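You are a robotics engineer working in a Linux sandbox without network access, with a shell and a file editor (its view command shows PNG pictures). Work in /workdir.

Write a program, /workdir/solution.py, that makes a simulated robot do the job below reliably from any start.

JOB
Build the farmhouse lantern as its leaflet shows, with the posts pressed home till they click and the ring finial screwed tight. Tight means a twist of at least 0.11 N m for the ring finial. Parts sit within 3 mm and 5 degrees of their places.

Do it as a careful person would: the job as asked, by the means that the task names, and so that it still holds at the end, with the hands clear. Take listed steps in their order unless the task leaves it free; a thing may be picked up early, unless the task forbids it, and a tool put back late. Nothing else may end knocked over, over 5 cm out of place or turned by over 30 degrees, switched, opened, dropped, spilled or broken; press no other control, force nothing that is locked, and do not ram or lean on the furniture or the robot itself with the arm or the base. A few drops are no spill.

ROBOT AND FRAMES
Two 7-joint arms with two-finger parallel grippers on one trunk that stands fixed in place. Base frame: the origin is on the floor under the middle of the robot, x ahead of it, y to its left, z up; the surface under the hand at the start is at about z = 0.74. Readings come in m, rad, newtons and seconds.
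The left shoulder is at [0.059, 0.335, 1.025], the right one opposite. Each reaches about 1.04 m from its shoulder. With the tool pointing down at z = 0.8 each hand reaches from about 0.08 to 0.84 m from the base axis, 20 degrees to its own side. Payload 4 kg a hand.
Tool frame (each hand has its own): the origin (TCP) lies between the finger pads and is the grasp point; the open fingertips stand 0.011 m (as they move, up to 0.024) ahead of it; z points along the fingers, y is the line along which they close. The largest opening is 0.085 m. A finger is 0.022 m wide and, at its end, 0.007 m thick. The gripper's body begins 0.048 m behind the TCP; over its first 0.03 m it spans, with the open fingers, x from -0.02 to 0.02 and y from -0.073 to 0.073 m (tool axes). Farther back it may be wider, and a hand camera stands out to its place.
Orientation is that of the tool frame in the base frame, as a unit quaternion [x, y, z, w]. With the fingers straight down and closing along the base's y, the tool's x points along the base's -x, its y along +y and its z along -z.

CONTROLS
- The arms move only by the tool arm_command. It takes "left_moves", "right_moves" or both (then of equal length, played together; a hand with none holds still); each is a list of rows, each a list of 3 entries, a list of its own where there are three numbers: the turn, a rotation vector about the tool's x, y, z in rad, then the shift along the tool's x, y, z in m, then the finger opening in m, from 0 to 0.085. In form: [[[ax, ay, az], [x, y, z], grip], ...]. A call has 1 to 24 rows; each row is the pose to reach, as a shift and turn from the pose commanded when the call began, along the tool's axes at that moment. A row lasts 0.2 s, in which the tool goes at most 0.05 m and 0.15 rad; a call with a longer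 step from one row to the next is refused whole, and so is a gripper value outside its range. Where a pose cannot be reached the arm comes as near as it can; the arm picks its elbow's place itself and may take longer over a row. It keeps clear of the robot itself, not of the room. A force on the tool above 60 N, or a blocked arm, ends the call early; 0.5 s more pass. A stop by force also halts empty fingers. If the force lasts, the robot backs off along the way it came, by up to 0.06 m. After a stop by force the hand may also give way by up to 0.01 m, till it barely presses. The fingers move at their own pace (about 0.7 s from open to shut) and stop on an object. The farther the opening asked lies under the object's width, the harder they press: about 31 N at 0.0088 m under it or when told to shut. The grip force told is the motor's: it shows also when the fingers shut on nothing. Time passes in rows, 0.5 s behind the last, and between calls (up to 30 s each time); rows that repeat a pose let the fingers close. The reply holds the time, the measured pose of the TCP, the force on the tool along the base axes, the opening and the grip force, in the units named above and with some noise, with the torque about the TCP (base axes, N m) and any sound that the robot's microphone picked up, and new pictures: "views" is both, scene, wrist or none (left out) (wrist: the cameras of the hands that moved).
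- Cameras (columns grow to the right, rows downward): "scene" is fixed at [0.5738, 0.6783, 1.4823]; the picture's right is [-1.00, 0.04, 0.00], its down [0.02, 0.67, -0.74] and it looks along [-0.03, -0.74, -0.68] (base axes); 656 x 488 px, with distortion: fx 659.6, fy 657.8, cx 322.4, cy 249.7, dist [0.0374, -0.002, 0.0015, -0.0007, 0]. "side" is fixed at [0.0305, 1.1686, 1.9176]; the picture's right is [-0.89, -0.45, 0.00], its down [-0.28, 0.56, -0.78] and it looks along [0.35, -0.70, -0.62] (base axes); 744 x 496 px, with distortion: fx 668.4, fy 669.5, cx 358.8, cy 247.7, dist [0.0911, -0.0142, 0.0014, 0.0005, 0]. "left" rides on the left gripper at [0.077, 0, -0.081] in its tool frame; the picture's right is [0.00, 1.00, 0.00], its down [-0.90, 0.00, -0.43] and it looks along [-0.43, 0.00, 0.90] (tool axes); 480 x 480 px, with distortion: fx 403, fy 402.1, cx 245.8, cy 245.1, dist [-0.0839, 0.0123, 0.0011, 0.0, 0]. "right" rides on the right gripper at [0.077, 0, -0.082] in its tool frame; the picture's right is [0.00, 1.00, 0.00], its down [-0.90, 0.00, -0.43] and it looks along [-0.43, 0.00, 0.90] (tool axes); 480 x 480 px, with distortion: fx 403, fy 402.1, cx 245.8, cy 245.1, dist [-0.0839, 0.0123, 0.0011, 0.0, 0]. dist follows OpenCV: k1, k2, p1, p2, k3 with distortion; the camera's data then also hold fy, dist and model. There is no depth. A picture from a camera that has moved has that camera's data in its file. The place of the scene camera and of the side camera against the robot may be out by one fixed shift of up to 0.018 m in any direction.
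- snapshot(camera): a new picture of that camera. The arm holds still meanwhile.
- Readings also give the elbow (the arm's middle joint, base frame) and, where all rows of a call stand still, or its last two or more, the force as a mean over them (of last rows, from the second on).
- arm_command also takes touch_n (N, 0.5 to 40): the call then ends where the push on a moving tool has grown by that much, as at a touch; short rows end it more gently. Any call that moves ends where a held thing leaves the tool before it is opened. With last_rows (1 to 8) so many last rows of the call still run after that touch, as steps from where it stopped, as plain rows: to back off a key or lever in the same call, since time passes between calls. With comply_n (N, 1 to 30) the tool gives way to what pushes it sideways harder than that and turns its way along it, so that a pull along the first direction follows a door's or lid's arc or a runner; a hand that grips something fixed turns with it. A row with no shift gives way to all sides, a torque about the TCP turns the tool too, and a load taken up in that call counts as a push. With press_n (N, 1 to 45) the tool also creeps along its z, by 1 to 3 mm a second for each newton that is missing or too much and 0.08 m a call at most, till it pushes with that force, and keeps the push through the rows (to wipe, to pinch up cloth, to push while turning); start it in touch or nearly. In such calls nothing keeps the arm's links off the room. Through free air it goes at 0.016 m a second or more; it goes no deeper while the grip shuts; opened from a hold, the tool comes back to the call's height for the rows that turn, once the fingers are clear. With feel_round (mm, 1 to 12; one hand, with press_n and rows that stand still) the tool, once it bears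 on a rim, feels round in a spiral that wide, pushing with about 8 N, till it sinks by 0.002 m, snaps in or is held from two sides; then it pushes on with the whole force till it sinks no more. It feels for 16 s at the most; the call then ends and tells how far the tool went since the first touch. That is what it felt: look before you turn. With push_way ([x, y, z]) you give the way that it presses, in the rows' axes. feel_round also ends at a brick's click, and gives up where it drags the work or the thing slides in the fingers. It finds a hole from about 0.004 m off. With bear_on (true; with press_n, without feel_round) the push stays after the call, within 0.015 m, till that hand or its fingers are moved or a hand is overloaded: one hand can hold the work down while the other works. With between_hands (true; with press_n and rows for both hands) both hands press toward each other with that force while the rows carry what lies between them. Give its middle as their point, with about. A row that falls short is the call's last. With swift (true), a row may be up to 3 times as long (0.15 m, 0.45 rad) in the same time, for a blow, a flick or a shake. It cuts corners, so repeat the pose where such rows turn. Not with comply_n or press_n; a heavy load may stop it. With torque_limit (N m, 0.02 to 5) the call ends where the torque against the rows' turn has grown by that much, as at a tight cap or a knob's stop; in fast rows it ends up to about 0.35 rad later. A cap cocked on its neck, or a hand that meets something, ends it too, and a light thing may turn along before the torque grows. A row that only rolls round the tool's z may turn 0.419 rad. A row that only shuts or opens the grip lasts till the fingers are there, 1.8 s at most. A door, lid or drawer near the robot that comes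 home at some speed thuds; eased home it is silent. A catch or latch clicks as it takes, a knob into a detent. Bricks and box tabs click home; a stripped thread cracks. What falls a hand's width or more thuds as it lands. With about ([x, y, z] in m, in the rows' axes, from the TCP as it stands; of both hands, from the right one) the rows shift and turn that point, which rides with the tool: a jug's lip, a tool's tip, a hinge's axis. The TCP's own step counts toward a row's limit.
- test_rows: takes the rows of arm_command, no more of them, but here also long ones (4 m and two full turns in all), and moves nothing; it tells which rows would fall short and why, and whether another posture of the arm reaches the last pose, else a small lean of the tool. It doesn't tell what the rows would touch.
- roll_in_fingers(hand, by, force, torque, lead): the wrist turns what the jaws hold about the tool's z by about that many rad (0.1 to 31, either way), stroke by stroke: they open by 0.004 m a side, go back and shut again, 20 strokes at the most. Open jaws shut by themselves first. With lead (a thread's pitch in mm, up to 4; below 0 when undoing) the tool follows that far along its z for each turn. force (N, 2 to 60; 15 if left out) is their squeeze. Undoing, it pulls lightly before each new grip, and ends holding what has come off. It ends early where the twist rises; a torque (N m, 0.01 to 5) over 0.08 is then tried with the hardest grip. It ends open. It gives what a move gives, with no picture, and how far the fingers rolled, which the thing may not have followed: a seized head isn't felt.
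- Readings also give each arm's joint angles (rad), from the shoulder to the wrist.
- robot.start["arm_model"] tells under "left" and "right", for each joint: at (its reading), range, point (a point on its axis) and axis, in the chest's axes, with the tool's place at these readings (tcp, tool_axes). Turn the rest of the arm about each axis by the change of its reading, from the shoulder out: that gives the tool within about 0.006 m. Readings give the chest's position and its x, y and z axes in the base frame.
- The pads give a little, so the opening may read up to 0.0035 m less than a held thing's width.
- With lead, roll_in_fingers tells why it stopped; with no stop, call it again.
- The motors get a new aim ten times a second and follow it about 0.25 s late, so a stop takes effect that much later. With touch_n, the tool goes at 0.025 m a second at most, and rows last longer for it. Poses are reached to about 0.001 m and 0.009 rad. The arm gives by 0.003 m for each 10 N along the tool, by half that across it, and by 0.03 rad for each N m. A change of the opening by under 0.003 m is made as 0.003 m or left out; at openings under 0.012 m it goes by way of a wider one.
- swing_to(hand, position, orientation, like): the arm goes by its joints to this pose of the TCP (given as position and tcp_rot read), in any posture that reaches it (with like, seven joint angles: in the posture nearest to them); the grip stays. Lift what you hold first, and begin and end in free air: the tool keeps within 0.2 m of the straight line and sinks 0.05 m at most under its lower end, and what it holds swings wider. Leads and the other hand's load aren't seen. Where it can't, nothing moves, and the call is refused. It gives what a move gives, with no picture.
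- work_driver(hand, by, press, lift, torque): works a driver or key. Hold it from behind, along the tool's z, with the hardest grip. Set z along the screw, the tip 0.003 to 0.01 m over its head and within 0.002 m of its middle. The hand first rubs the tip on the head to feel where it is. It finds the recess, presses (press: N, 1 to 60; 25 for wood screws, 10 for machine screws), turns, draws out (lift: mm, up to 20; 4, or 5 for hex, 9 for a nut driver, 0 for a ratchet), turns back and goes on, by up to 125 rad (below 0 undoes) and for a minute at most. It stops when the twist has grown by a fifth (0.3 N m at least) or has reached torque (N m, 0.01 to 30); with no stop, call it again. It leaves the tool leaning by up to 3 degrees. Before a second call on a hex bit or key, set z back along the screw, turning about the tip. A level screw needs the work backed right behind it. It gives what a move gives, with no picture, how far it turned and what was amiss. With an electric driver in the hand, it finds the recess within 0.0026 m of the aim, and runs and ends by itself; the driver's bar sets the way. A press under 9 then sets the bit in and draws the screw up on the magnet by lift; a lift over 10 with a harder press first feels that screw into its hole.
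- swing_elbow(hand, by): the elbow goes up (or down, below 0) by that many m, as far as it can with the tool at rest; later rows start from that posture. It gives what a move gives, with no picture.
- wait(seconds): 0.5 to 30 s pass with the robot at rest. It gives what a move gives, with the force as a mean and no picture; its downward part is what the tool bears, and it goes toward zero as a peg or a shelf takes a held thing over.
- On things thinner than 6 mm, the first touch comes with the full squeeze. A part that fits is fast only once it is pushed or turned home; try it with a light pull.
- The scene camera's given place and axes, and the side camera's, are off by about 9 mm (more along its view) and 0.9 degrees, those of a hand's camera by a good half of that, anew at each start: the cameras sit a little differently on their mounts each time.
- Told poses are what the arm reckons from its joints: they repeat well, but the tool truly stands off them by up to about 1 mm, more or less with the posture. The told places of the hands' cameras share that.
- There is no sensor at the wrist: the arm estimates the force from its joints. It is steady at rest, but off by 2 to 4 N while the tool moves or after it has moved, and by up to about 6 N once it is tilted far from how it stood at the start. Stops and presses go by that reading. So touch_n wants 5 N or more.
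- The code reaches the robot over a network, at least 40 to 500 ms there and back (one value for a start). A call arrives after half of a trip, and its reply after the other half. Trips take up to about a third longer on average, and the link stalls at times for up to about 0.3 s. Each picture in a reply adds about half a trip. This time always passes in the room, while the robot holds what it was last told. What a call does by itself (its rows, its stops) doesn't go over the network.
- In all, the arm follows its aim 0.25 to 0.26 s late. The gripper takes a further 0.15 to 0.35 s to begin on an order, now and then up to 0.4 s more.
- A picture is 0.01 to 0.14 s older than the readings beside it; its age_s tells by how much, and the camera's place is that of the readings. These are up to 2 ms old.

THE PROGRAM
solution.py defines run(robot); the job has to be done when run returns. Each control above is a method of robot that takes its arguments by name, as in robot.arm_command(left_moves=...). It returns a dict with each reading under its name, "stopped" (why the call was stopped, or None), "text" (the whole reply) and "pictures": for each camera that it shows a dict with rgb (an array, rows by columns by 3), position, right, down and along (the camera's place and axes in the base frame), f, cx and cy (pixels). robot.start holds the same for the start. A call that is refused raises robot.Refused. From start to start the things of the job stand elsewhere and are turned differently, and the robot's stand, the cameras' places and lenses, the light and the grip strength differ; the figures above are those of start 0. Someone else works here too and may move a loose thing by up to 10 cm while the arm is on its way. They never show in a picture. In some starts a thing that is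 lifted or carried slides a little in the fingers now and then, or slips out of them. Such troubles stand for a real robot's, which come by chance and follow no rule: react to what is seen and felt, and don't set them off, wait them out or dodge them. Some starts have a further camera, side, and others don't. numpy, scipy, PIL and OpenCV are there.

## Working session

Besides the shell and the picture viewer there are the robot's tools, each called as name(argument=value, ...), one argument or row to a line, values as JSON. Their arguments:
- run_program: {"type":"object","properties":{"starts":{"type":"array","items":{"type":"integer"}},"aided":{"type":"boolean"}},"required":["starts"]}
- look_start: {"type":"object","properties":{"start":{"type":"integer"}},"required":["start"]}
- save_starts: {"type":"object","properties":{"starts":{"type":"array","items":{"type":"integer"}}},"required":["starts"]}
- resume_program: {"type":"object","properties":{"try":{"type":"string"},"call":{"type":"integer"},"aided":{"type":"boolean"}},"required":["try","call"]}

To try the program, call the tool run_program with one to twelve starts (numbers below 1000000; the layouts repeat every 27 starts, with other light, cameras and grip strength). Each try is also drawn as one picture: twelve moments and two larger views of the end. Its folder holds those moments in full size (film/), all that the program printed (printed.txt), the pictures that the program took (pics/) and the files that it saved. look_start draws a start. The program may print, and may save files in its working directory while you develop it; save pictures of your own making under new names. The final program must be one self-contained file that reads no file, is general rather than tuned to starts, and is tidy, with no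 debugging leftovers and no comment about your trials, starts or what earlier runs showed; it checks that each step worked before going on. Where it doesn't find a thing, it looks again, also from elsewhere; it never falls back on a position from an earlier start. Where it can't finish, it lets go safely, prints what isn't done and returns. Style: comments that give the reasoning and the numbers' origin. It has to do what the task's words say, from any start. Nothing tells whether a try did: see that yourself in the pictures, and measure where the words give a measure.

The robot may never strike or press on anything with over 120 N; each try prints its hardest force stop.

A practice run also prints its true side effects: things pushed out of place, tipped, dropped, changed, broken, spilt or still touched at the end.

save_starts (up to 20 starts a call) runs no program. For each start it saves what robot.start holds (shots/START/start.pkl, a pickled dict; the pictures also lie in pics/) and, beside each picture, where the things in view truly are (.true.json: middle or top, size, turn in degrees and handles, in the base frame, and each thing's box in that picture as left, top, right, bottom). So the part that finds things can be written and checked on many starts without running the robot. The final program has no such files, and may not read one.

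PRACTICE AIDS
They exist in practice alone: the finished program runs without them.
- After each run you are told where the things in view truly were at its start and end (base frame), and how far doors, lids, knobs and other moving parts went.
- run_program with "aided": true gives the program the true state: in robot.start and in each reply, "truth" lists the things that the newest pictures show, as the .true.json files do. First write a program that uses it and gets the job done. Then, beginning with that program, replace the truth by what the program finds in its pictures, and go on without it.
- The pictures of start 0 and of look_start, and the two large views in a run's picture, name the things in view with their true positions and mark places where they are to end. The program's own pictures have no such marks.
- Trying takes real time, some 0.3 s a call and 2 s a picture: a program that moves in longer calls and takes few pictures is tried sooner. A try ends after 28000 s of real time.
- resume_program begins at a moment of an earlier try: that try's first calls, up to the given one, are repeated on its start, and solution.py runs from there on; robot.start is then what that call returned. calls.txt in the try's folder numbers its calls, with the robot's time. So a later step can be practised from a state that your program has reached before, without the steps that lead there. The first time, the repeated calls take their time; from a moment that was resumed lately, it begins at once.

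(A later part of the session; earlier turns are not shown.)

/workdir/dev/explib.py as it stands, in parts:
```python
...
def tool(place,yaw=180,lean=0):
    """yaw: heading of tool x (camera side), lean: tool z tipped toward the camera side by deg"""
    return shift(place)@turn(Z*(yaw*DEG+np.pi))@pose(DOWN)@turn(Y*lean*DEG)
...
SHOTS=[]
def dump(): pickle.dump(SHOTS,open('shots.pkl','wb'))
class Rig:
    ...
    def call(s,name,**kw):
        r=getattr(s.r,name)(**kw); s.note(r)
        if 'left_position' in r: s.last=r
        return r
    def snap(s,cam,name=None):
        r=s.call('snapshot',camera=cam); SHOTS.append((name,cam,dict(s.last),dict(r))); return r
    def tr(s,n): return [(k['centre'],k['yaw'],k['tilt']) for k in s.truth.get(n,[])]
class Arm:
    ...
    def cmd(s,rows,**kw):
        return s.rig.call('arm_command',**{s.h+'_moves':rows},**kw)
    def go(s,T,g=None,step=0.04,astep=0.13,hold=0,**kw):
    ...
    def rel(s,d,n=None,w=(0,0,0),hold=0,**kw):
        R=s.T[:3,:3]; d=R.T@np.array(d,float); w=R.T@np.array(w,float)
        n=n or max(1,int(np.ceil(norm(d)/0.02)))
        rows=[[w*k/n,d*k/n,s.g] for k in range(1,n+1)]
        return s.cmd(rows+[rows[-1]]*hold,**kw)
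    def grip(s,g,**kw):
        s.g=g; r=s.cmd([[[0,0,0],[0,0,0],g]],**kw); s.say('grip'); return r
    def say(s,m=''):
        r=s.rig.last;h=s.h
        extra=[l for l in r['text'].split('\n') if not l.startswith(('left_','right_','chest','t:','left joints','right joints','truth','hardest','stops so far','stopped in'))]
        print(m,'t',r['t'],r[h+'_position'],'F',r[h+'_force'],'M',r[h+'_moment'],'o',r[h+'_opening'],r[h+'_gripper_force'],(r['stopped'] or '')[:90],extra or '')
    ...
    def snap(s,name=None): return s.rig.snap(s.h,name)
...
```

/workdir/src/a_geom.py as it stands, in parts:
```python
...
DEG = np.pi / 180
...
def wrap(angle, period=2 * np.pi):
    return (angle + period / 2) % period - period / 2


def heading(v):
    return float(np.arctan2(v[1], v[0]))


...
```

View /workdir/tmp/a.png

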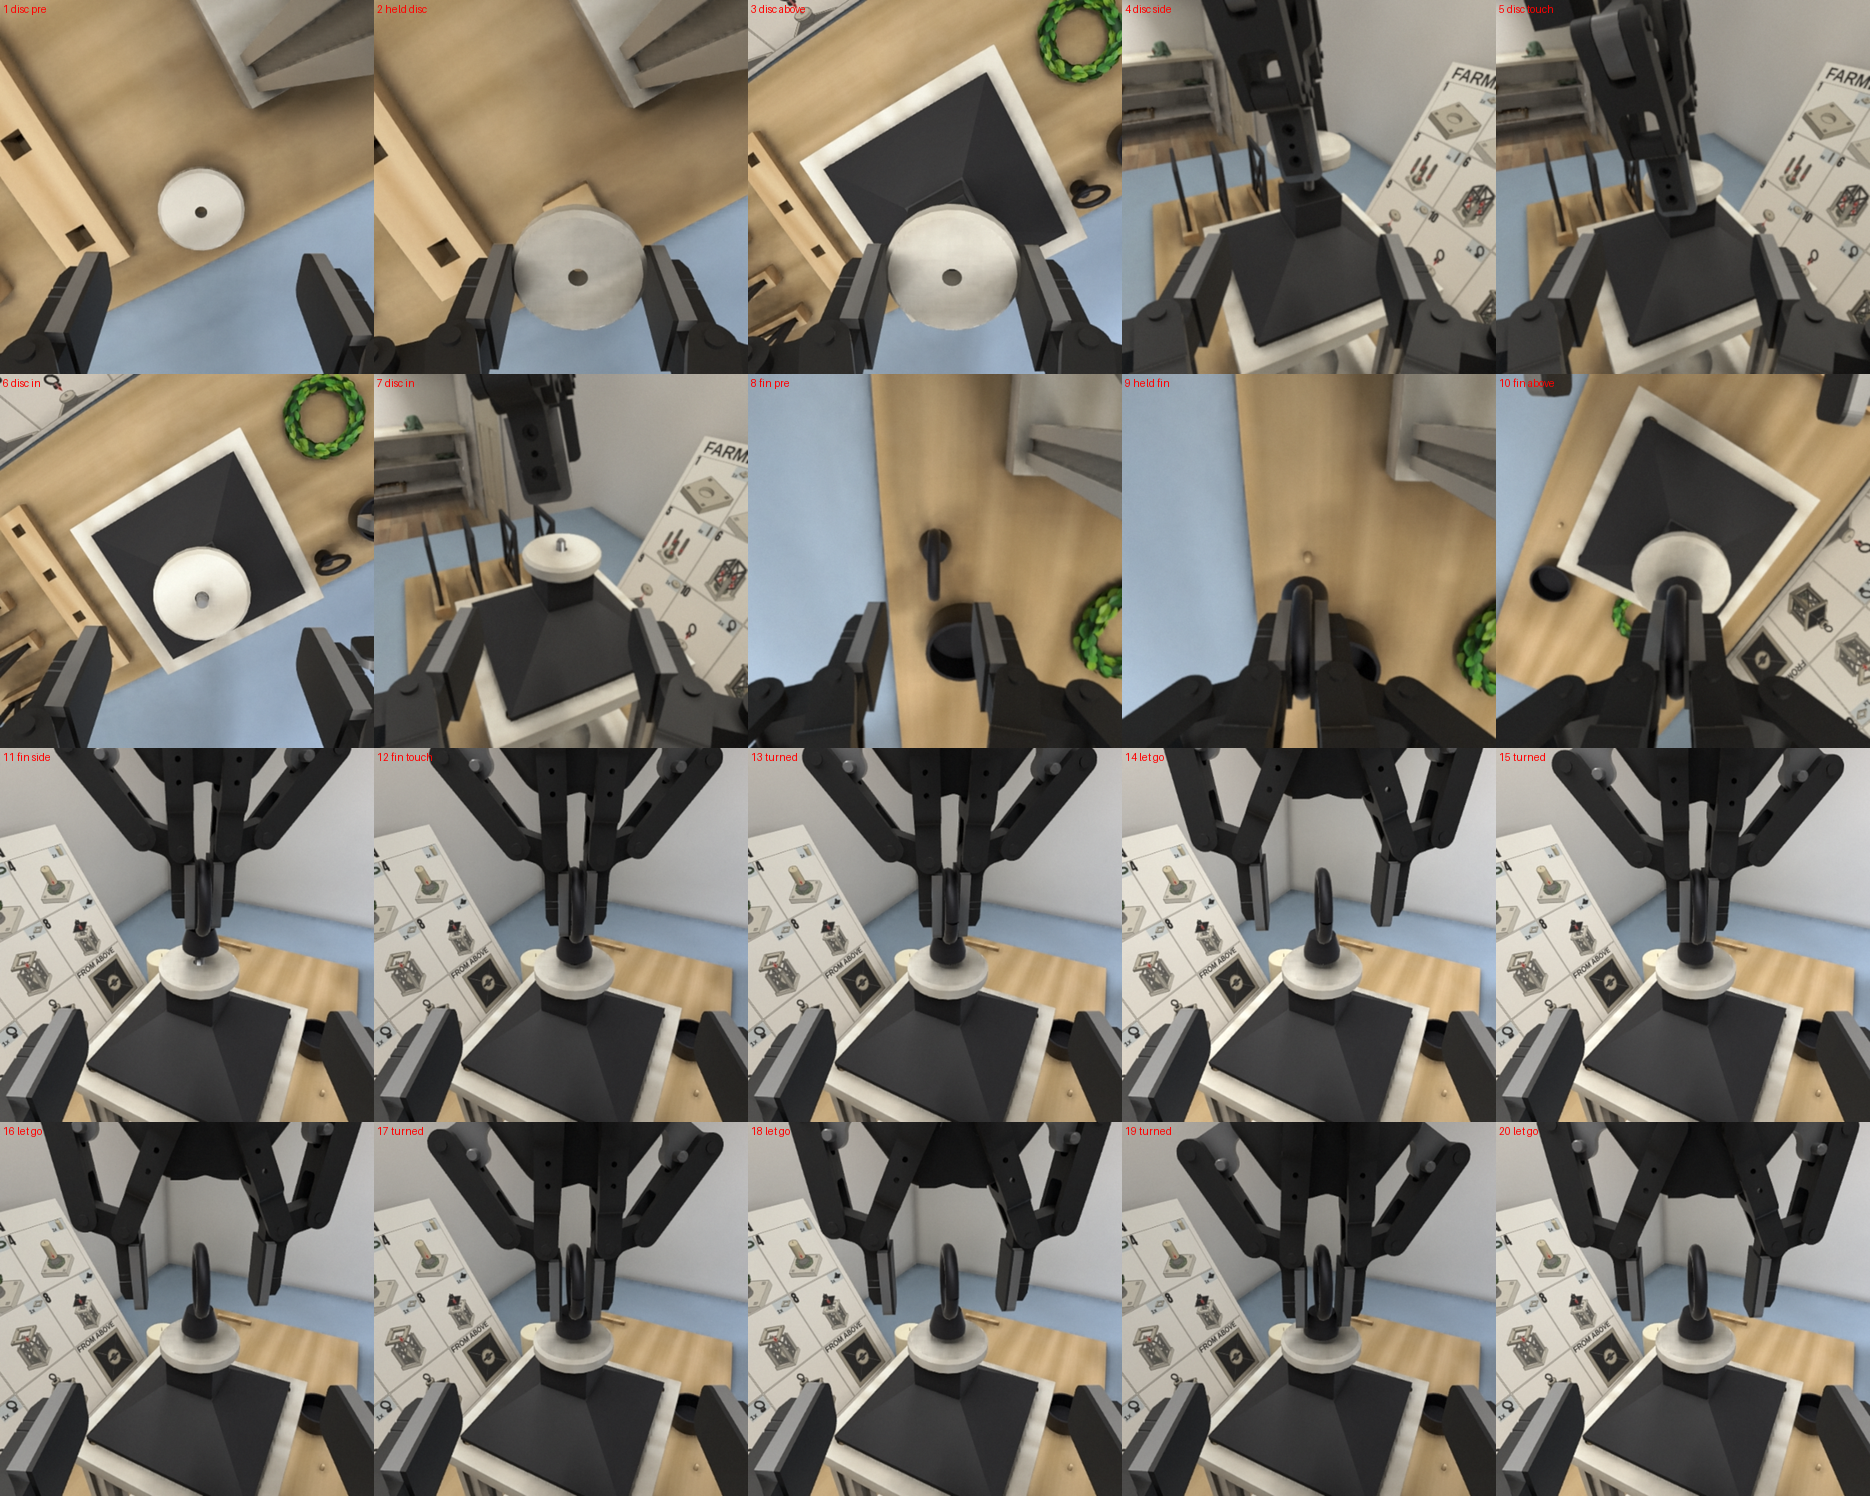

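```bash
cd /workdir; tail -n 2 runs/012_start21/calls.txt; cat src/a_geom.py dev/explib.py > solution.py; cat >> solution.py <<'E'
def run(robot):
    G=Rig(robot);L,R=G.L,G.R;R.g=0.06
    R.grip(0.06);R.rel([0,0,0.03])
    for k in range(14):
        L.snap('x');(c,yaw,t),=G.tr('ring finial')
        yaw=120+wrap(yaw-120,180)
        T=tool([c[0],c[1],c[2]+0.014],yaw,0)
        d=wrap(heading(T[:3,0])-heading(R.T[:3,0])-np.pi*0.8)+np.pi*0.8
        if k: R.cmd([[[0,0,-d*j/9],[0,0,0],0.06] for j in range(1,10)])
        R.go(T);R.grip(0.0)
        r=R.cmd([[[0,0,np.pi*j/12],[0,0,0.0005*j/12],0.0] for j in range(1,13)],torque_limit=0.2);R.say('turned');print(r['stopped'],r['right_joint angles'][6])
        L.snap('turned');print(G.tr('ring finial'),G.tr('lantern roof'),G.tr('lantern base'))
        if r['stopped']: break
        R.grip(0.06)
    print(r['text'][:1500])
    for k in range(3):
        G.call('wait',seconds=1);R.say('wait')
    for k in range(14):
        r=R.cmd([[[0,0,0.06],[0,0,0],0.0]]*4);R.say('more');L.snap('more');print(round(heading(R.T[:3,0])/DEG,1),G.tr('ring finial'),G.tr('lantern roof'),G.tr('lantern base'))
    R.grip(0.06);G.call('wait',seconds=1);R.say('wait');L.snap('more');print(G.tr('ring finial'),G.tr('lantern roof'),G.tr('lantern base'))
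    R.rel([0,0,0.06])
    dump()
E
```

```text
179 321.9 s arm_command
180 322.0 s snapshot
```

resume_program(
  try="012_start21",
  call=180,
  aided=true,
)

```text
start 21: the program ran to its end; ended at 431 s after 77 calls; force stops 0; side effects: none; picture: runs/013_start21/film.png
truly, at the start (base frame, m): candle holder middle [0.52, -0.205, 0.762], turned -90.0 degrees; boxwood candle ring middle [0.652, -0.201, 0.757], turned -96.0 degrees; pillar candle middle [0.758, -0.207, 0.788], turned 4.0 degrees; cross panel middle [0.525, 0.305, 0.813], turned -90.0 degrees; cross panel middle [0.59, 0.305, 0.813], turned -90.0 degrees; cross panel middle [0.655, 0.305, 0.813], turned -90.0 degrees; cross panel middle [0.72, 0.305, 0.813], turned -90.0 degrees; top frame middle [0.743, -0.419, 0.759], turned -161.0 degrees; lantern roof middle [0.497, -0.375, 0.79], turned -155.0 degrees; roof disc middle [0.505, 0.103, 0.762], turned -90.0 degrees; corner post middle [0.525, 0.175, 0.83], turned -90.0 degrees; corner post middle [0.59, 0.175, 0.83], turned -90.0 degrees; corner post middle [0.655, 0.175, 0.83], turned -90.0 degrees; corner post middle [0.72, 0.175, 0.83], turned -90.0 degrees; ring finial middle [0.5, -0.133, 0.776], turned -90.0 degrees; lantern base middle [0.61, -0.015, 0.761], turned -90.0 degrees
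truly, at the end (base frame, m): candle holder middle [0.52, -0.205, 0.762], turned -90.0 degrees; boxwood candle ring middle [0.652, -0.201, 0.757], turned -96.0 degrees; pillar candle middle [0.758, -0.207, 0.788], turned 4.0 degrees; cross panel middle [0.525, 0.305, 0.813], turned -90.0 degrees; cross panel middle [0.59, 0.305, 0.813], turned -90.0 degrees; cross panel middle [0.655, 0.305, 0.813], turned -90.0 degrees; cross panel middle [0.72, 0.305, 0.813], turned -90.0 degrees; top frame middle [0.611, -0.015, 0.909], turned 179.0 degrees; lantern roof middle [0.611, -0.015, 0.949], turned 178.0 degrees; roof disc middle [0.61, -0.016, 0.978], turned -91.0 degrees; corner post middle [0.662, -0.068, 0.838], turned -90.0 degrees; corner post middle [0.558, -0.067, 0.838], turned -90.0 degrees; corner post middle [0.663, 0.036, 0.838], turned -91.0 degrees; corner post middle [0.559, 0.037, 0.838], turned -90.0 degrees; ring finial middle [0.611, -0.015, 1.011], turned 163.0 degrees; lantern base middle [0.611, -0.015, 0.761], turned -90.0 degrees
11, -0.015, 0.949], 178.0, 0)] [([0.611, -0.015, 0.761], -90.0, 0)]
more t 410.5 [0.6113, -0.0151, 1.0244] F [0.0, -1.7, -1.8] M [0.18, -0.11, 0.11] o 0.0067 23.7  
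14.0 [([0.611, -0.015, 1.011], -166.0, 0)] [([0.611, -0.015, 0.949], 178.0, 0)] [([0.611, -0.015, 0.761], -90.0, 0)]
more t 412.1 [0.6113, -0.0151, 1.0244] F [-0.2, -0.9, -2.1] M [0.07, -0.15, 0.18] o 0.0067 24.0  
10.4 [([0.611, -0.015, 1.011], -170.0, 0)] [([0.611, -0.015, 0.949], 178.0, 0)] [([0.611, -0.015, 0.761], -90.0, 0)]
more t 413.8 [0.6113, -0.0152, 1.0244] F [-0.5, 2.0, -0.4] M [-0.3, -0.12, 0.14] o 0.0067 24.1  
6.9 [([0.611, -0.015, 1.011], -173.0, 0)] [([0.611, -0.015, 0.949], 178.0, 0)] [([0.611, -0.015, 0.761], -90.0, 0)]
more t 415.4 [0.6113, -0.0152, 1.0244] F [-0.4, 2.4, 0.3] M [-0.43, -0.14, 0.26] o 0.0067 24.4  
3.7 [([0.611, -0.015, 1.011], -176.0, 0)] [([0.611, -0.015, 0.949], 178.0, 0)] [([0.611, -0.015, 0.761], -90.0, 0)]
more t 417.0 [0.6113, -0.0152, 1.0243] F [-0.1, 1.6, -0.5] M [-0.37, -0.12, 0.21] o 0.0067 24.1  
0.1 [([0.611, -0.015, 1.011], -180.0, 0)] [([0.611, -0.015, 0.949], 178.0, 0)] [([0.611, -0.015, 0.761], -90.0, 0)]
more t 418.7 [0.6113, -0.0152, 1.0243] F [0.1, 0.3, -1.2] M [-0.17, 0.02, 0.25] o 0.0067 23.5  
-3.4 [([0.611, -0.015, 1.011], 177.0, 0)] [([0.611, -0.015, 0.949], 178.0, 0)] [([0.611, -0.015, 0.761], -90.0, 0)]
more t 420.3 [0.6113, -0.0153, 1.0243] F [-0.8, 1.4, -1.2] M [-0.17, -0.11, 0.17] o 0.0067 23.6  
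-6.9 [([0.611, -0.015, 1.011], 173.0, 0)] [([0.611, -0.015, 0.949], 178.0, 0)] [([0.611, -0.015, 0.761], -90.0, 0)]
more t 421.9 [0.6113, -0.0153, 1.0243] F [0.9, 0.8, -1.0] M [-0.16, 0.12, 0.26] o 0.0067 24.0  
-10.1 [([0.611, -0.015, 1.011], 170.0, 0)] [([0.611, -0.015, 0.949], 178.0, 0)] [([0.611, -0.015, 0.761], -90.0, 0)]
more t 423.5 [0.6113, -0.0153, 1.0243] F [-0.1, 0.0, -0.6] M [0.0, -0.07, 0.21] o 0.0067 24.2  
-13.6 [([0.611, -0.015, 1.011], 166.0, 0)] [([0.611, -0.015, 0.949], 178.0, 0)] [([0.611, -0.015, 0.761], -90.0, 0)]
more t 425.1 [0.6113, -0.0153, 1.0243] F [0.3, -0.2, 0.9] M [0.02, 0.08, 0.03] o 0.0067 23.9  
-17.0 [([0.611, -0.015, 1.011], 163.0, 0)] [([0.611, -0.015, 0.949], 178.0, 0)] [([0.611, -0.015, 0.761], -90.0, 0)]
grip t 427.1 [0.6114, -0.0154, 1.0243] F [0.4, -0.3, 0.9] M [0.02, 0.06, 0.04] o 0.0601 0.1  
wait t 428.7 [0.6114, -0.0154, 1.0243] F [0.3, -0.3, 0.9] M [0.02, 0.06, 0.04] o 0.0601 0.0  
[([0.611, -0.015, 1.011], 163.0, 0)] [([0.611, -0.015, 0.949], 178.0, 0)] [([0.611, -0.015, 0.761], -90.0, 0)]
```

```bash
cd /workdir; head -n 95 runs/013_start21/printed.txt | cut -c1-230
```

```text
grip t 326.4 [0.612, -0.0169, 1.0139] F [-0.2, 0.8, 0.4] M [-0.21, -0.01, 0.2] o 0.0596 0.1  
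grip t 330.7 [0.6119, -0.0171, 1.0271] F [-0.8, 0.7, 1.0] M [-0.16, -0.1, 0.11] o 0.0067 24.1  
turned t 335.1 [0.6121, -0.0164, 1.0268] F [1.3, 0.5, 2.0] M [0.2, 0.15, 0.11] o 0.0067 24.4  
None -2.292
[([0.612, -0.017, 1.013], -108.0, 0)] [([0.612, -0.017, 0.949], 180.0, 0)] [([0.611, -0.015, 0.761], -90.0, 0)]
grip t 337.1 [0.6124, -0.0169, 1.0268] F [1.3, 0.4, 1.5] M [0.04, 0.16, 0.11] o 0.0605 0.0  
grip t 343.4 [0.6111, -0.0166, 1.0268] F [-0.5, 1.1, -0.9] M [-0.17, -0.26, 0.18] o 0.0067 23.7  
turned t 347.2 [0.6109, -0.0165, 1.0266] F [0.6, -0.5, 1.1] M [-0.01, -0.05, 0.17] o 0.0067 24.1  
None -2.292
[([0.611, -0.016, 1.013], 72.0, 0)] [([0.611, -0.016, 0.949], 179.0, 0)] [([0.611, -0.015, 0.761], -90.0, 0)]
grip t 349.0 [0.6109, -0.0166, 1.0262] F [0.7, 0.1, 0.7] M [0.0, 0.11, 0.23] o 0.0601 0.0  
grip t 355.3 [0.6107, -0.0157, 1.0279] F [0.2, -1.1, -1.7] M [0.12, -0.07, 0.11] o 0.0063 23.2  
turned t 360.0 [0.6108, -0.0156, 1.0274] F [1.0, 0.2, 0.4] M [-0.11, 0.05, 0.12] o 0.0063 23.6  
None -2.285
[([0.611, -0.015, 1.012], -108.0, 0)] [([0.611, -0.015, 0.949], 178.0, 0)] [([0.611, -0.015, 0.761], -90.0, 0)]
grip t 361.8 [0.6107, -0.0154, 1.0274] F [0.9, 0.5, 0.2] M [-0.11, 0.05, 0.11] o 0.0609 0.1  
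grip t 368.1 [0.6107, -0.0146, 1.0254] F [-0.4, 1.4, 0.0] M [-0.14, -0.06, 0.04] o 0.0067 23.8  
turned t 374.3 [0.6106, -0.0153, 1.025] F [0.2, 0.0, -0.6] M [-0.12, 0.0, 0.14] o 0.0067 23.8  
None -2.26
[([0.611, -0.015, 1.012], 72.0, 0)] [([0.611, -0.015, 0.949], 178.0, 0)] [([0.611, -0.015, 0.761], -90.0, 0)]
grip t 376.1 [0.6106, -0.0151, 1.0251] F [0.5, 0.9, -0.8] M [-0.1, 0.0, 0.12] o 0.0609 0.0  
grip t 382.5 [0.6109, -0.0151, 1.0268] F [0.0, 0.5, -1.5] M [-0.09, -0.1, 0.06] o 0.0063 23.4  
turned t 387.7 [0.611, -0.0154, 1.0263] F [0.4, 0.1, 0.0] M [-0.09, 0.14, 0.13] o 0.0063 23.2  
None -2.285
[([0.611, -0.015, 1.011], -108.0, 0)] [([0.611, -0.015, 0.949], 178.0, 0)] [([0.611, -0.015, 0.761], -90.0, 0)]
grip t 389.3 [0.611, -0.0152, 1.0264] F [1.1, 0.8, 0.0] M [-0.08, 0.16, 0.15] o 0.0605 0.0  
grip t 395.8 [0.6111, -0.0147, 1.0245] F [-1.0, -1.9, -0.2] M [0.23, -0.19, 0.01] o 0.0071 23.6  
turned t 397.6 [0.6113, -0.0151, 1.0244] F [-0.3, 0.5, -1.8] M [-0.13, -0.01, 0.23] o 0.0067 23.2 stopped in row 4 (right hand): the torque grew by the amount asked; the commanded pose is  
stopped in row 4 (right hand): the torque grew by the amount asked; the commanded pose is now the measured one 0.028
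[([0.611, -0.015, 1.011], -149.0, 0)] [([0.611, -0.015, 0.949], 178.0, 0)] [([0.611, -0.015, 0.761], -90.0, 0)]
t: 397.6
left_position: [0.5716, 0.0666, 1.0106]
left_tcp_rot: [0.621, -0.397, 0.571, 0.363]
left_force: [0.3, 1.7, 0.1]
left_moment: [0.22, -0.24, 0.0]
left_opening: 0.0853
left_gripper_force: 0.1
left_joint angles: [-0.201, 0.757, -0.218, 2.077, -1.887, 1.236, 2.892]
left_elbow: [0.3409, 0.393, 1.3311]
right_position: [0.6113, -0.0151, 1.0244]
right_tcp_rot: [0.964, 0.266, 0.0, -0.001]
right_force: [-0.3, 0.5, -1.8]
right_moment: [-0.13, -0.01, 0.23]
right_opening: 0.0067
right_gripper_force: 23.2
right_joint angles: [0.52, 0.876, 0.016, 0.569, -0.014, 1.698, 0.028]
right_elbow: [0.343, -0.1741, 1.294]
right joints allow a turn about the tool's z of: [3.316, -3.142]
chest position: [-0.0, -0.0001, 1.0246]
chest axes: [[1.0, 0.0, 0.0], [0.0, 1.0, 0.0], [0.0, 0.0, 1.0]]
stopped in row 4 (right hand): the torque grew by the amount asked; the commanded pose is now the measured one
wait t 399.4 [0.6113, -0.0151, 1.0244] F [-0.3, 0.6, -1.9] M [-0.15, -0.01, 0.24] o 0.0067 24.2  
wait t 401.0 [0.6113, -0.0151, 1.0244] F [-0.4, 0.6, -1.9] M [-0.16, -0.02, 0.25] o 0.0067 24.1  
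wait t 402.7 [0.6113, -0.0151, 1.0244] F [-0.3, 0.5, -1.8] M [-0.15, -0.01, 0.24] o 0.0067 23.7  
more t 404.1 [0.6113, -0.0151, 1.0244] F [-0.1, 1.2, -0.5] M [-0.22, -0.04, 0.18] o 0.0067 24.5  
27.7 [([0.611, -0.015, 1.011], -152.0, 0)] [([0.611, -0.015, 0.949], 178.0, 0)] [([0.611, -0.015, 0.761], -90.0, 0)]
more t 405.7 [0.6113, -0.0151, 1.0244] F [-1.3, 0.2, -1.3] M [-0.17, -0.31, 0.07] o 0.0067 23.8  
24.0 [([0.611, -0.015, 1.011], -156.0, 0)] [([0.611, -0.015, 0.949], 178.0, 0)] [([0.611, -0.015, 0.761], -90.0, 0)]
more t 407.3 [0.6113, -0.0151, 1.0244] F [-0.4, 1.1, -1.5] M [-0.19, -0.17, 0.11] o 0.0067 24.0  
20.7 [([0.611, -0.015, 1.011], -159.0, 0)] [([0.611, -0.015, 0.949], 178.0, 0)] [([0.611, -0.015, 0.761], -90.0, 0)]
more t 408.9 [0.6113, -0.0151, 1.0244] F [0.3, 0.2, -2.1] M [-0.01, -0.01, 0.15] o 0.0067 23.7  
17.4 [([0.611, -0.015, 1.011], -163.0, 0)] [([0.611, -0.015, 0.949], 178.0, 0)] [([0.611, -0.015, 0.761], -90.0, 0)]
more t 410.5 [0.6113, -0.0151, 1.0244] F [0.0, -1.7, -1.8] M [0.18, -0.11, 0.11] o 0.0067 23.7  
14.0 [([0.611, -0.015, 1.011], -166.0, 0)] [([0.611, -0.015, 0.949], 178.0, 0)] [([0.611, -0.015, 0.761], -90.0, 0)]
more t 412.1 [0.6113, -0.0151, 1.0244] F [-0.2, -0.9, -2.1] M [0.07, -0.15, 0.18] o 0.0067 24.0  
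10.4 [([0.611, -0.015, 1.011], -170.0, 0)] [([0.611, -0.015, 0.949], 178.0, 0)] [([0.611, -0.015, 0.761], -90.0, 0)]
more t 413.8 [0.6113, -0.0152, 1.0244] F [-0.5, 2.0, -0.4] M [-0.3, -0.12, 0.14] o 0.0067 24.1  
6.9 [([0.611, -0.015, 1.011], -173.0, 0)] [([0.611, -0.015, 0.949], 178.0, 0)] [([0.611, -0.015, 0.761], -90.0, 0)]
more t 415.4 [0.6113, -0.0152, 1.0244] F [-0.4, 2.4, 0.3] M [-0.43, -0.14, 0.26] o 0.0067 24.4  
3.7 [([0.611, -0.015, 1.011], -176.0, 0)] [([0.611, -0.015, 0.949], 178.0, 0)] [([0.611, -0.015, 0.761], -90.0, 0)]
more t 417.0 [0.6113, -0.0152, 1.0243] F [-0.1, 1.6, -0.5] M [-0.37, -0.12, 0.21] o 0.0067 24.1  
0.1 [([0.611, -0.015, 1.011], -180.0, 0)] [([0.611, -0.015, 0.949], 178.0, 0)] [([0.611, -0.015, 0.761], -90.0, 0)]
more t 418.7 [0.6113, -0.0152, 1.0243] F [0.1, 0.3, -1.2] M [-0.17, 0.02, 0.25] o 0.0067 23.5  
-3.4 [([0.611, -0.015, 1.011], 177.0, 0)] [([0.611, -0.015, 0.949], 178.0, 0)] [([0.611, -0.015, 0.761], -90.0, 0)]
more t 420.3 [0.6113, -0.0153, 1.0243] F [-0.8, 1.4, -1.2] M [-0.17, -0.11, 0.17] o 0.0067 23.6  
-6.9 [([0.611, -0.015, 1.011], 173.0, 0)] [([0.611, -0.015, 0.949], 178.0, 0)] [([0.611, -0.015, 0.761], -90.0, 0)]
more t 421.9 [0.6113, -0.0153, 1.0243] F [0.9, 0.8, -1.0] M [-0.16, 0.12, 0.26] o 0.0067 24.0  
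-10.1 [([0.611, -0.015, 1.011], 170.0, 0)] [([0.611, -0.015, 0.949], 178.0, 0)] [([0.611, -0.015, 0.761], -90.0, 0)]
more t 423.5 [0.6113, -0.0153, 1.0243] F [-0.1, 0.0, -0.6] M [0.0, -0.07, 0.21] o 0.0067 24.2  
-13.6 [([0.611, -0.015, 1.011], 166.0, 0)] [([0.611, -0.015, 0.949], 178.0, 0)] [([0.611, -0.015, 0.761], -90.0, 0)]
more t 425.1 [0.6113, -0.0153, 1.0243] F [0.3, -0.2, 0.9] M [0.02, 0.08, 0.03] o 0.0067 23.9  
-17.0 [([0.611, -0.015, 1.011], 163.0, 0)] [([0.611, -0.015, 0.949], 178.0, 0)] [([0.611, -0.015, 0.761], -90.0, 0)]
grip t 427.1 [0.6114, -0.0154, 1.0243] F [0.4, -0.3, 0.9] M [0.02, 0.06, 0.04] o 0.0601 0.1  
wait t 428.7 [0.6114, -0.0154, 1.0243] F [0.3, -0.3, 0.9] M [0.02, 0.06, 0.04] o 0.0601 0.0  
[([0.611, -0.015, 1.011], 163.0, 0)] [([0.611, -0.015, 0.949], 178.0, 0)] [([0.611, -0.015, 0.761], -90.0, 0)]
```

```bash
cd /workdir; tail -n 1 runs/013_start21/calls.txt; cat src/a_geom.py dev/explib.py > solution.py; cat >> solution.py <<'E'
def run(robot):
    G=Rig(robot);L,R=G.L,G.R;R.g=0.06
    n=0
    for k in range(6):
        L.snap('x');(c,yaw,t),=G.tr('ring finial')
        yaw=100+wrap(yaw-100,180)
        T=tool([c[0],c[1],c[2]+0.014],yaw,0)
        d=wrap(heading(T[:3,0])-heading(R.T[:3,0])-np.pi*0.8)+np.pi*0.8
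        R.cmd([[[0,0,-d*j/12],[0,0,0],0.06] for j in range(1,13)])
        R.go(T);R.grip(0.0)
        for j in range(18):
            r=R.cmd([[[0,0,np.pi/18],[0,0,0.0005/18],0.0]]*4);L.snap('turned')
            f=G.tr('ring finial')[0]
            print(round(heading(R.T[:3,0])/DEG,1),'Mz',r['right_moment'][2],'Fz',r['right_force'][2],r['right_opening'],f[0][2],f[1],[G.tr(n)[0][1] for n in('roof disc','lantern roof','top frame','lantern base')],[l for l in r['text'].split('\n') if 'heard' in l])
            if r['right_moment'][2]>0.45 or n: n+=1
            if n>5: break
        R.grip(0.06)
        if n>5: break
    G.call('wait',seconds=1);R.say('wait');L.snap('more');print(G.tr('ring finial'),G.tr('lantern roof'),G.tr('lantern base'))
    R.rel([0,0,0.06])
    del SHOTS[:-3];dump()
E
```

```text
257 430.5 s arm_command
```

resume_program(
  try="013_start21",
  call=257,
  aided=true,
)

```text
start 21: the program ran to its end; ended at 523 s after 98 calls; force stops 0; side effects: none; picture: runs/014_start21/film.png
truly, at the start (base frame, m): candle holder middle [0.52, -0.205, 0.762], turned -90.0 degrees; boxwood candle ring middle [0.652, -0.201, 0.757], turned -96.0 degrees; pillar candle middle [0.758, -0.207, 0.788], turned 4.0 degrees; cross panel middle [0.525, 0.305, 0.813], turned -90.0 degrees; cross panel middle [0.59, 0.305, 0.813], turned -90.0 degrees; cross panel middle [0.655, 0.305, 0.813], turned -90.0 degrees; cross panel middle [0.72, 0.305, 0.813], turned -90.0 degrees; top frame middle [0.743, -0.419, 0.759], turned -161.0 degrees; lantern roof middle [0.497, -0.375, 0.79], turned -155.0 degrees; roof disc middle [0.505, 0.103, 0.762], turned -90.0 degrees; corner post middle [0.525, 0.175, 0.83], turned -90.0 degrees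; corner post middle [0.59, 0.175, 0.83], turned -90.0 degrees; corner post middle [0.655, 0.175, 0.83], turned -90.0 degrees; corner post middle [0.72, 0.175, 0.83], turned -90.0 degrees; ring finial middle [0.5, -0.133, 0.776], turned -90.0 degrees; lantern base middle [0.61, -0.015, 0.761], turned -90.0 degrees
truly, at the end (base frame, m): candle holder middle [0.52, -0.205, 0.762], turned -90.0 degrees; boxwood candle ring middle [0.652, -0.201, 0.757], turned -96.0 degrees; pillar candle middle [0.758, -0.207, 0.788], turned 4.0 degrees; cross panel middle [0.525, 0.305, 0.813], turned -90.0 degrees; cross panel middle [0.59, 0.305, 0.813], turned -90.0 degrees; cross panel middle [0.655, 0.305, 0.813], turned -90.0 degrees; cross panel middle [0.72, 0.305, 0.813], turned -90.0 degrees; top frame middle [0.609, -0.014, 0.909], turned 35.0 degrees; lantern roof middle [0.609, -0.014, 0.949], turned 33.0 degrees; roof disc middle [0.609, -0.014, 0.978], turned 125.0 degrees; corner post middle [0.536, -0.002, 0.838], turned 125.0 degrees; corner post middle [0.621, 0.058, 0.838], turned 125.0 degrees; corner post middle [0.597, -0.087, 0.838], turned 125.0 degrees; corner post middle [0.681, -0.026, 0.838], turned 125.0 degrees; ring finial middle [0.609, -0.014, 1.01], turned 125.0 degrees; lantern base middle [0.609, -0.014, 0.761], turned 125.0 degrees
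9.0, 179.0, 179.0, -90.0] []
3.1 Mz 0.11 Fz -1.1 0.0067 1.01 3.0 [-89.0, 179.0, 179.0, -90.0] []
-6.9 Mz 0.05 Fz -0.6 0.0067 1.011 -7.0 [-89.0, 179.0, 179.0, -90.0] []
-17.1 Mz 0.16 Fz -0.1 0.0067 1.01 -17.0 [-89.0, 179.0, 179.0, -90.0] []
grip t 468.2 [0.6108, -0.0141, 1.0248] F [1.9, -0.4, 0.3] M [0.03, 0.23, 0.18] o 0.0605 0.0  
grip t 474.5 [0.6094, -0.0138, 1.0239] F [-2.0, 0.7, -2.0] M [-0.32, -0.31, 0.14] o 0.0067 24.0  
152.7 Mz 0.12 Fz -0.5 0.0067 1.01 -27.0 [-89.0, 180.0, 180.0, -90.0] []
142.8 Mz 0.18 Fz 0.1 0.0067 1.01 -37.0 [-89.0, 180.0, 180.0, -90.0] []
132.8 Mz 0.11 Fz -1.3 0.0067 1.01 -47.0 [-89.0, 180.0, 180.0, -90.0] []
123.0 Mz 0.19 Fz -0.2 0.0067 1.01 -57.0 [-89.0, 179.0, 180.0, -90.0] []
113.0 Mz 0.16 Fz -0.4 0.0071 1.01 -67.0 [-91.0, 178.0, 179.0, -90.0] []
103.2 Mz 0.31 Fz -1.0 0.0071 1.01 -77.0 [-91.0, 178.0, 179.0, -91.0] []
93.0 Mz 0.27 Fz -0.3 0.0071 1.01 -87.0 [-96.0, 173.0, 174.0, -95.0] []
83.2 Mz 0.32 Fz 1.4 0.0071 1.01 -96.0 [-104.0, 165.0, 166.0, -103.0] []
73.3 Mz 0.33 Fz 0.5 0.0071 1.011 -106.0 [-113.0, 155.0, 157.0, -113.0] []
63.1 Mz 0.28 Fz 0.7 0.0071 1.01 -116.0 [-123.0, 146.0, 147.0, -122.0] []
53.0 Mz 0.3 Fz -0.2 0.0071 1.01 -127.0 [-132.0, 137.0, 138.0, -131.0] []
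43.1 Mz 0.33 Fz 1.2 0.0071 1.01 -136.0 [-141.0, 128.0, 129.0, -140.0] []
33.1 Mz 0.34 Fz -0.7 0.0071 1.01 -146.0 [-150.0, 119.0, 120.0, -149.0] []
23.3 Mz 0.29 Fz 0.7 0.0071 1.01 -156.0 [-159.0, 109.0, 111.0, -158.0] []
13.1 Mz 0.41 Fz 0.0 0.0071 1.01 -166.0 [-169.0, 100.0, 101.0, -168.0] []
3.3 Mz 0.45 Fz 0.1 0.0071 1.01 -176.0 [-178.0, 90.0, 91.0, -178.0] []
-6.8 Mz 0.46 Fz -0.3 0.0071 1.01 174.0 [172.0, 81.0, 82.0, 173.0] []
-16.9 Mz 0.31 Fz 0.7 0.0071 1.01 164.0 [162.0, 71.0, 72.0, 163.0] []
grip t 505.0 [0.61, -0.0137, 1.0236] F [-1.1, 0.5, 1.0] M [-0.06, -0.19, 0.11] o 0.0605 0.0  
grip t 511.6 [0.6092, -0.0141, 1.0243] F [-0.7, -1.0, -0.5] M [0.16, -0.09, 0.12] o 0.0067 23.7  
154.3 Mz 0.3 Fz -0.7 0.0071 1.01 155.0 [154.0, 62.0, 64.0, 154.0] []
144.3 Mz 0.4 Fz -1.7 0.0071 1.01 145.0 [144.0, 53.0, 54.0, 145.0] []
134.5 Mz 0.37 Fz -0.4 0.0071 1.01 135.0 [134.0, 43.0, 44.0, 135.0] []
124.2 Mz 0.51 Fz -0.9 0.0071 1.01 125.0 [125.0, 33.0, 35.0, 125.0] []
grip t 519.7 [0.6088, -0.0141, 1.0244] F [-0.3, 0.9, -1.4] M [-0.09, -0.05, 0.22] o 0.0596 0.1  
wait t 521.3 [0.6088, -0.0141, 1.0244] F [-0.3, 0.9, -1.3] M [-0.09, -0.03, 0.22] o 0.0596 0.0  
[([0.609, -0.014, 1.01], 125.0, 0)] [([0.609, -0.014, 0.949], 33.0, 0)] [([0.609, -0.014, 0.761], 125.0, 0)]
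```

```bash
cd /workdir; cat src/a_geom.py dev/explib.py > solution.py; cat >> solution.py <<'E'
def run(robot):
    G=Rig(robot);L,R=G.L,G.R;R.g=0.06
    def rep(r):
        L.snap('turned');f=G.tr('ring finial')[0]
        print(round(heading(R.T[:3,0])/DEG,1),'z',r['right_position'][2],'Mz',r['right_moment'][2],'Fz',r['right_force'][2],r['right_opening'],f[0][2],f[1],[G.tr(n)[0][1] for n in('roof disc','lantern roof','top frame','lantern base')],[l for l in r['text'].split('\n') if 'heard' in l],(r['stopped'] or '')[:60])
    def regrip():
        L.snap('x');(c,yaw,t),=G.tr('ring finial')
        yaw=100+wrap(yaw-100,180)
        T=tool([c[0],c[1],c[2]+0.012],yaw,0)
        d=wrap(heading(T[:3,0])-heading(R.T[:3,0])-np.pi*0.8)+np.pi*0.8
        R.cmd([[[0,0,-d*j/12],[0,0,0],0.06] for j in range(1,13)])
        R.go(T);R.grip(0.0)
    regrip();rep(R.cmd([[[0,0,np.pi*j/12],[0,0,0],0.0] for j in range(1,13)]));R.grip(0.06)
    regrip()
    for k in range(3):
        r=R.cmd([[[0,0,np.pi/2*j/24],[0,0,0],0.0] for j in range(1,25)],press_n=12,torque_limit=0.3);rep(r)
        if r['stopped']: break
    rep(G.call('wait',seconds=0.5));R.grip(0.02);rep(G.call('wait',seconds=0.5));R.grip(0.0)
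    for j in range(22):
        r=R.cmd([[[0,0,0],[0,0,0],0.0]]*2+[[[0,0,5*DEG],[0,0,0],0.0]]*4,press_n=30);rep(r)
    R.grip(0.06)
    G.call('wait',seconds=1);R.say('wait');L.snap('more');print(G.tr('ring finial'),G.tr('lantern roof'),G.tr('lantern base'))
    R.rel([0,0,0.06])
    del SHOTS[:-3];dump()
E
```

```text
(no output)
```

resume_program(
  try="013_start21",
  call=257,
  aided=true,
)

```text
start 21: the program ran to its end; ended at 511 s after 67 calls; force stops 0; side effects: none; picture: runs/015_start21/film.png
truly, at the start (base frame, m): candle holder middle [0.52, -0.205, 0.762], turned -90.0 degrees; boxwood candle ring middle [0.652, -0.201, 0.757], turned -96.0 degrees; pillar candle middle [0.758, -0.207, 0.788], turned 4.0 degrees; cross panel middle [0.525, 0.305, 0.813], turned -90.0 degrees; cross panel middle [0.59, 0.305, 0.813], turned -90.0 degrees; cross panel middle [0.655, 0.305, 0.813], turned -90.0 degrees; cross panel middle [0.72, 0.305, 0.813], turned -90.0 degrees; top frame middle [0.743, -0.419, 0.759], turned -161.0 degrees; lantern roof middle [0.497, -0.375, 0.79], turned -155.0 degrees; roof disc middle [0.505, 0.103, 0.762], turned -90.0 degrees; corner post middle [0.525, 0.175, 0.83], turned -90.0 degrees; corner post middle [0.59, 0.175, 0.83], turned -90.0 degrees; corner post middle [0.655, 0.175, 0.83], turned -90.0 degrees; corner post middle [0.72, 0.175, 0.83], turned -90.0 degrees; ring finial middle [0.5, -0.133, 0.776], turned -90.0 degrees; lantern base middle [0.61, -0.015, 0.761], turned -90.0 degrees
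truly, at the end (base frame, m): candle holder middle [0.52, -0.205, 0.762], turned -90.0 degrees; boxwood candle ring middle [0.652, -0.201, 0.757], turned -96.0 degrees; pillar candle middle [0.758, -0.207, 0.788], turned 4.0 degrees; cross panel middle [0.525, 0.305, 0.813], turned -90.0 degrees; cross panel middle [0.59, 0.305, 0.813], turned -90.0 degrees; cross panel middle [0.655, 0.305, 0.813], turned -90.0 degrees; cross panel middle [0.72, 0.305, 0.813], turned -90.0 degrees; top frame middle [0.606, -0.003, 0.909], turned 167.0 degrees; lantern roof middle [0.607, -0.003, 0.949], turned 166.0 degrees; roof disc middle [0.606, -0.003, 0.978], turned -103.0 degrees; corner post middle [0.646, -0.065, 0.838], turned -103.0 degrees; corner post middle [0.544, -0.042, 0.838], turned -103.0 degrees; corner post middle [0.668, 0.037, 0.838], turned -103.0 degrees; corner post middle [0.567, 0.059, 0.838], turned -103.0 degrees; ring finial middle [0.607, -0.003, 1.01], turned -130.0 degrees; lantern base middle [0.606, -0.003, 0.761], turned -103.0 degrees
6112, -0.015, 1.0221] F [-0.3, 0.4, 1.4] M [0.14, -0.07, 0.24] o 0.0199 0.0  
105.0 z 1.0221 Mz 0.24 Fz 1.4 0.0199 1.01 -75.0 [-90.0, 179.0, 179.0, -90.0] [] 
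grip t 460.1 [0.6112, -0.015, 1.0221] F [-0.1, 0.3, 1.4] M [0.14, -0.05, 0.25] o 0.0067 24.1  
100.6 z 1.0211 Mz 0.25 Fz 29.4 0.0076 1.01 -78.0 [-90.0, 178.0, 179.0, -90.0] [] 
95.6 z 1.021 Mz 0.33 Fz 29.8 0.0076 1.01 -83.0 [-90.0, 178.0, 179.0, -90.0] [] 
90.5 z 1.021 Mz 0.51 Fz 29.7 0.0076 1.01 -88.0 [-91.0, 178.0, 179.0, -90.0] [] 
85.8 z 1.021 Mz 0.61 Fz 29.9 0.008 1.01 -92.0 [-91.0, 178.0, 179.0, -90.0] [] 
81.0 z 1.0209 Mz 0.61 Fz 30.5 0.008 1.01 -96.0 [-91.0, 178.0, 179.0, -90.0] [] 
76.0 z 1.0209 Mz 0.82 Fz 30.5 0.0084 1.01 -100.0 [-91.0, 178.0, 179.0, -90.0] [] 
71.0 z 1.0209 Mz 0.84 Fz 30.0 0.0088 1.01 -104.0 [-91.0, 178.0, 179.0, -90.0] [] 
66.4 z 1.0208 Mz 0.88 Fz 29.7 0.0092 1.01 -107.0 [-91.0, 177.0, 179.0, -90.0] [] 
61.7 z 1.0208 Mz 0.93 Fz 30.2 0.0101 1.01 -110.0 [-92.0, 177.0, 179.0, -91.0] [] 
56.5 z 1.0208 Mz 0.95 Fz 29.6 0.0111 1.01 -113.0 [-92.0, 177.0, 178.0, -91.0] [] 
51.6 z 1.0208 Mz 0.92 Fz 30.1 0.0124 1.01 -114.0 [-92.0, 177.0, 178.0, -91.0] [] 
46.5 z 1.0206 Mz 0.89 Fz 29.5 0.0145 1.01 -115.0 [-92.0, 177.0, 178.0, -91.0] [] 
41.3 z 1.0204 Mz 0.76 Fz 30.4 0.0151 1.01 -119.0 [-95.0, 174.0, 175.0, -94.0] [] 
36.2 z 1.0185 Mz 0.8 Fz 27.8 0.0172 1.01 -119.0 [-95.0, 174.0, 175.0, -94.0] [] 
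30.8 z 1.0126 Mz 0.51 Fz 28.1 0.0195 1.01 -120.0 [-96.0, 173.0, 174.0, -95.0] [] 
26.1 z 1.0074 Mz 0.63 Fz 28.5 0.0221 1.01 -120.0 [-96.0, 173.0, 174.0, -95.0] [] 
22.6 z 1.0073 Mz 1.6 Fz 29.4 0.0239 1.01 -121.0 [-96.0, 173.0, 174.0, -95.0] [] 
17.7 z 1.0069 Mz 1.48 Fz 29.1 0.0275 1.01 -122.0 [-96.0, 172.0, 174.0, -95.0] [] 
11.7 z 1.0062 Mz 0.99 Fz 29.0 0.0323 1.01 -123.0 [-97.0, 172.0, 174.0, -95.0] [] 
6.9 z 1.0055 Mz 1.08 Fz 29.3 0.0357 1.01 -123.0 [-97.0, 172.0, 173.0, -96.0] [] 
1.8 z 1.0047 Mz 0.9 Fz 30.6 0.0389 1.01 -123.0 [-97.0, 172.0, 173.0, -96.0] [] 
-3.4 z 1.0038 Mz 0.82 Fz 30.1 0.0416 1.011 -124.0 [-98.0, 171.0, 173.0, -96.0] [] 
grip t 508.3 [0.6051, -0.0067, 1.0083] F [0.0, -1.5, -0.3] M [0.25, 0.05, 0.13] o 0.0601 0.1  ["right hand out of reach, approached as far as the arm can: row 1 (row 1: the arm can't take that pose from this posture; short by 0.0 m and 0.052 rad)"]
wait t 509.9 [0.605, -0.0067, 1.0085] F [0.0, -1.6, -0.3] M [0.26, 0.06, 0.14] o 0.0601 0.1  
[([0.607, -0.003, 1.01], -130.0, 0)] [([0.607, -0.003, 0.949], 166.0, 0)] [([0.606, -0.003, 0.761], -103.0, 0)]
```

```bash
cd /workdir; head -n 14 runs/015_start21/printed.txt | cut -c1-230
```

```text
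grip t 437.8 [0.6106, -0.0153, 1.0226] F [-0.2, -0.2, -0.3] M [0.18, -0.17, 0.25] o 0.0067 24.4  
-17.1 z 1.0224 Mz 0.14 Fz 0.2 0.0067 1.011 -17.0 [-90.0, 178.0, 179.0, -90.0] [] 
grip t 443.4 [0.6112, -0.0153, 1.0233] F [0.4, 0.8, 0.0] M [-0.04, 0.05, 0.14] o 0.0605 0.2  
grip t 449.7 [0.6114, -0.015, 1.0225] F [0.8, 0.7, -1.5] M [-0.21, -0.06, 0.11] o 0.0067 23.2  
105.0 z 1.0221 Mz 0.24 Fz 1.7 0.0071 1.01 -75.0 [-90.0, 179.0, 179.0, -90.0] [] stopped in row 17 (right hand): the torque grew by the amoun
105.0 z 1.0221 Mz 0.26 Fz 1.7 0.0071 1.01 -75.0 [-90.0, 179.0, 179.0, -90.0] [] 
grip t 457.4 [0.6112, -0.015, 1.0221] F [-0.3, 0.4, 1.4] M [0.14, -0.07, 0.24] o 0.0199 0.0  
105.0 z 1.0221 Mz 0.24 Fz 1.4 0.0199 1.01 -75.0 [-90.0, 179.0, 179.0, -90.0] [] 
grip t 460.1 [0.6112, -0.015, 1.0221] F [-0.1, 0.3, 1.4] M [0.14, -0.05, 0.25] o 0.0067 24.1  
100.6 z 1.0211 Mz 0.25 Fz 29.4 0.0076 1.01 -78.0 [-90.0, 178.0, 179.0, -90.0] [] 
95.6 z 1.021 Mz 0.33 Fz 29.8 0.0076 1.01 -83.0 [-90.0, 178.0, 179.0, -90.0] [] 
90.5 z 1.021 Mz 0.51 Fz 29.7 0.0076 1.01 -88.0 [-91.0, 178.0, 179.0, -90.0] [] 
85.8 z 1.021 Mz 0.61 Fz 29.9 0.008 1.01 -92.0 [-91.0, 178.0, 179.0, -90.0] [] 
81.0 z 1.0209 Mz 0.61 Fz 30.5 0.008 1.01 -96.0 [-91.0, 178.0, 179.0, -90.0] [] 
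```

```bash
cd /workdir; for d in runs/01*; do echo $d $(stat -c '%y' $d/solution.py $d/printed.txt $d/film.png $d/calls.txt| cut -c12-19); done; stat -c '%n %y' dev/t4.py dev/t5.py solution.py; ls -la --time-style=full-iso runs/011_start21/pics | head -5; ls -la --time-style=full-iso runs/011_start21/pics | tail -2; ls -la --time-style=full-iso runs/011_start21/film | tail -3
```

```text
runs/010_start21 09:51:44 09:59:10 00:00:00 00:00:00
runs/011_start21 10:01:00 10:06:33 00:00:00 00:00:00
runs/012_start21 10:08:28 10:19:48 00:00:00 00:00:00
runs/013_start21 10:21:58 10:32:51 00:00:00 00:00:00
runs/014_start21 10:33:55 10:44:36 00:00:00 00:00:00
runs/015_start21 10:45:51 10:49:38 00:00:00 00:00:00
dev/t4.py 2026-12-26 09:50:28.808531006 +0000
dev/t5.py 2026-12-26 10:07:19.920488754 +0000
solution.py 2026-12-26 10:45:36.239635599 +0000
total 5556
drwxr-xr-x 2 agent agent   4096 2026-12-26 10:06:37.950613725 +0000 .
drwxr-xr-x 4 agent agent   4096 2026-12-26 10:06:51.496572454 +0000 ..
-rw-r--r-- 1 agent agent    270 1970-01-01 00:00:00.000000000 +0000 000_left.json
-rw-r--r-- 1 agent agent 262746 1970-01-01 00:00:00.000000000 +0000 000_left.png
-rw-r--r-- 1 agent agent    277 1970-01-01 00:00:00.000000000 +0000 134_left.json
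-rw-r--r-- 1 agent agent 284202 1970-01-01 00:00:00.000000000 +0000 134_left.png
-rw-r--r-- 1 agent agent 237716 1970-01-01 00:00:00.000000000 +0000 09_138s.png
-rw-r--r-- 1 agent agent 232735 1970-01-01 00:00:00.000000000 +0000 10_168s.png
-rw-r--r-- 1 agent agent 234939 1970-01-01 00:00:00.000000000 +0000 11_188s.png
```

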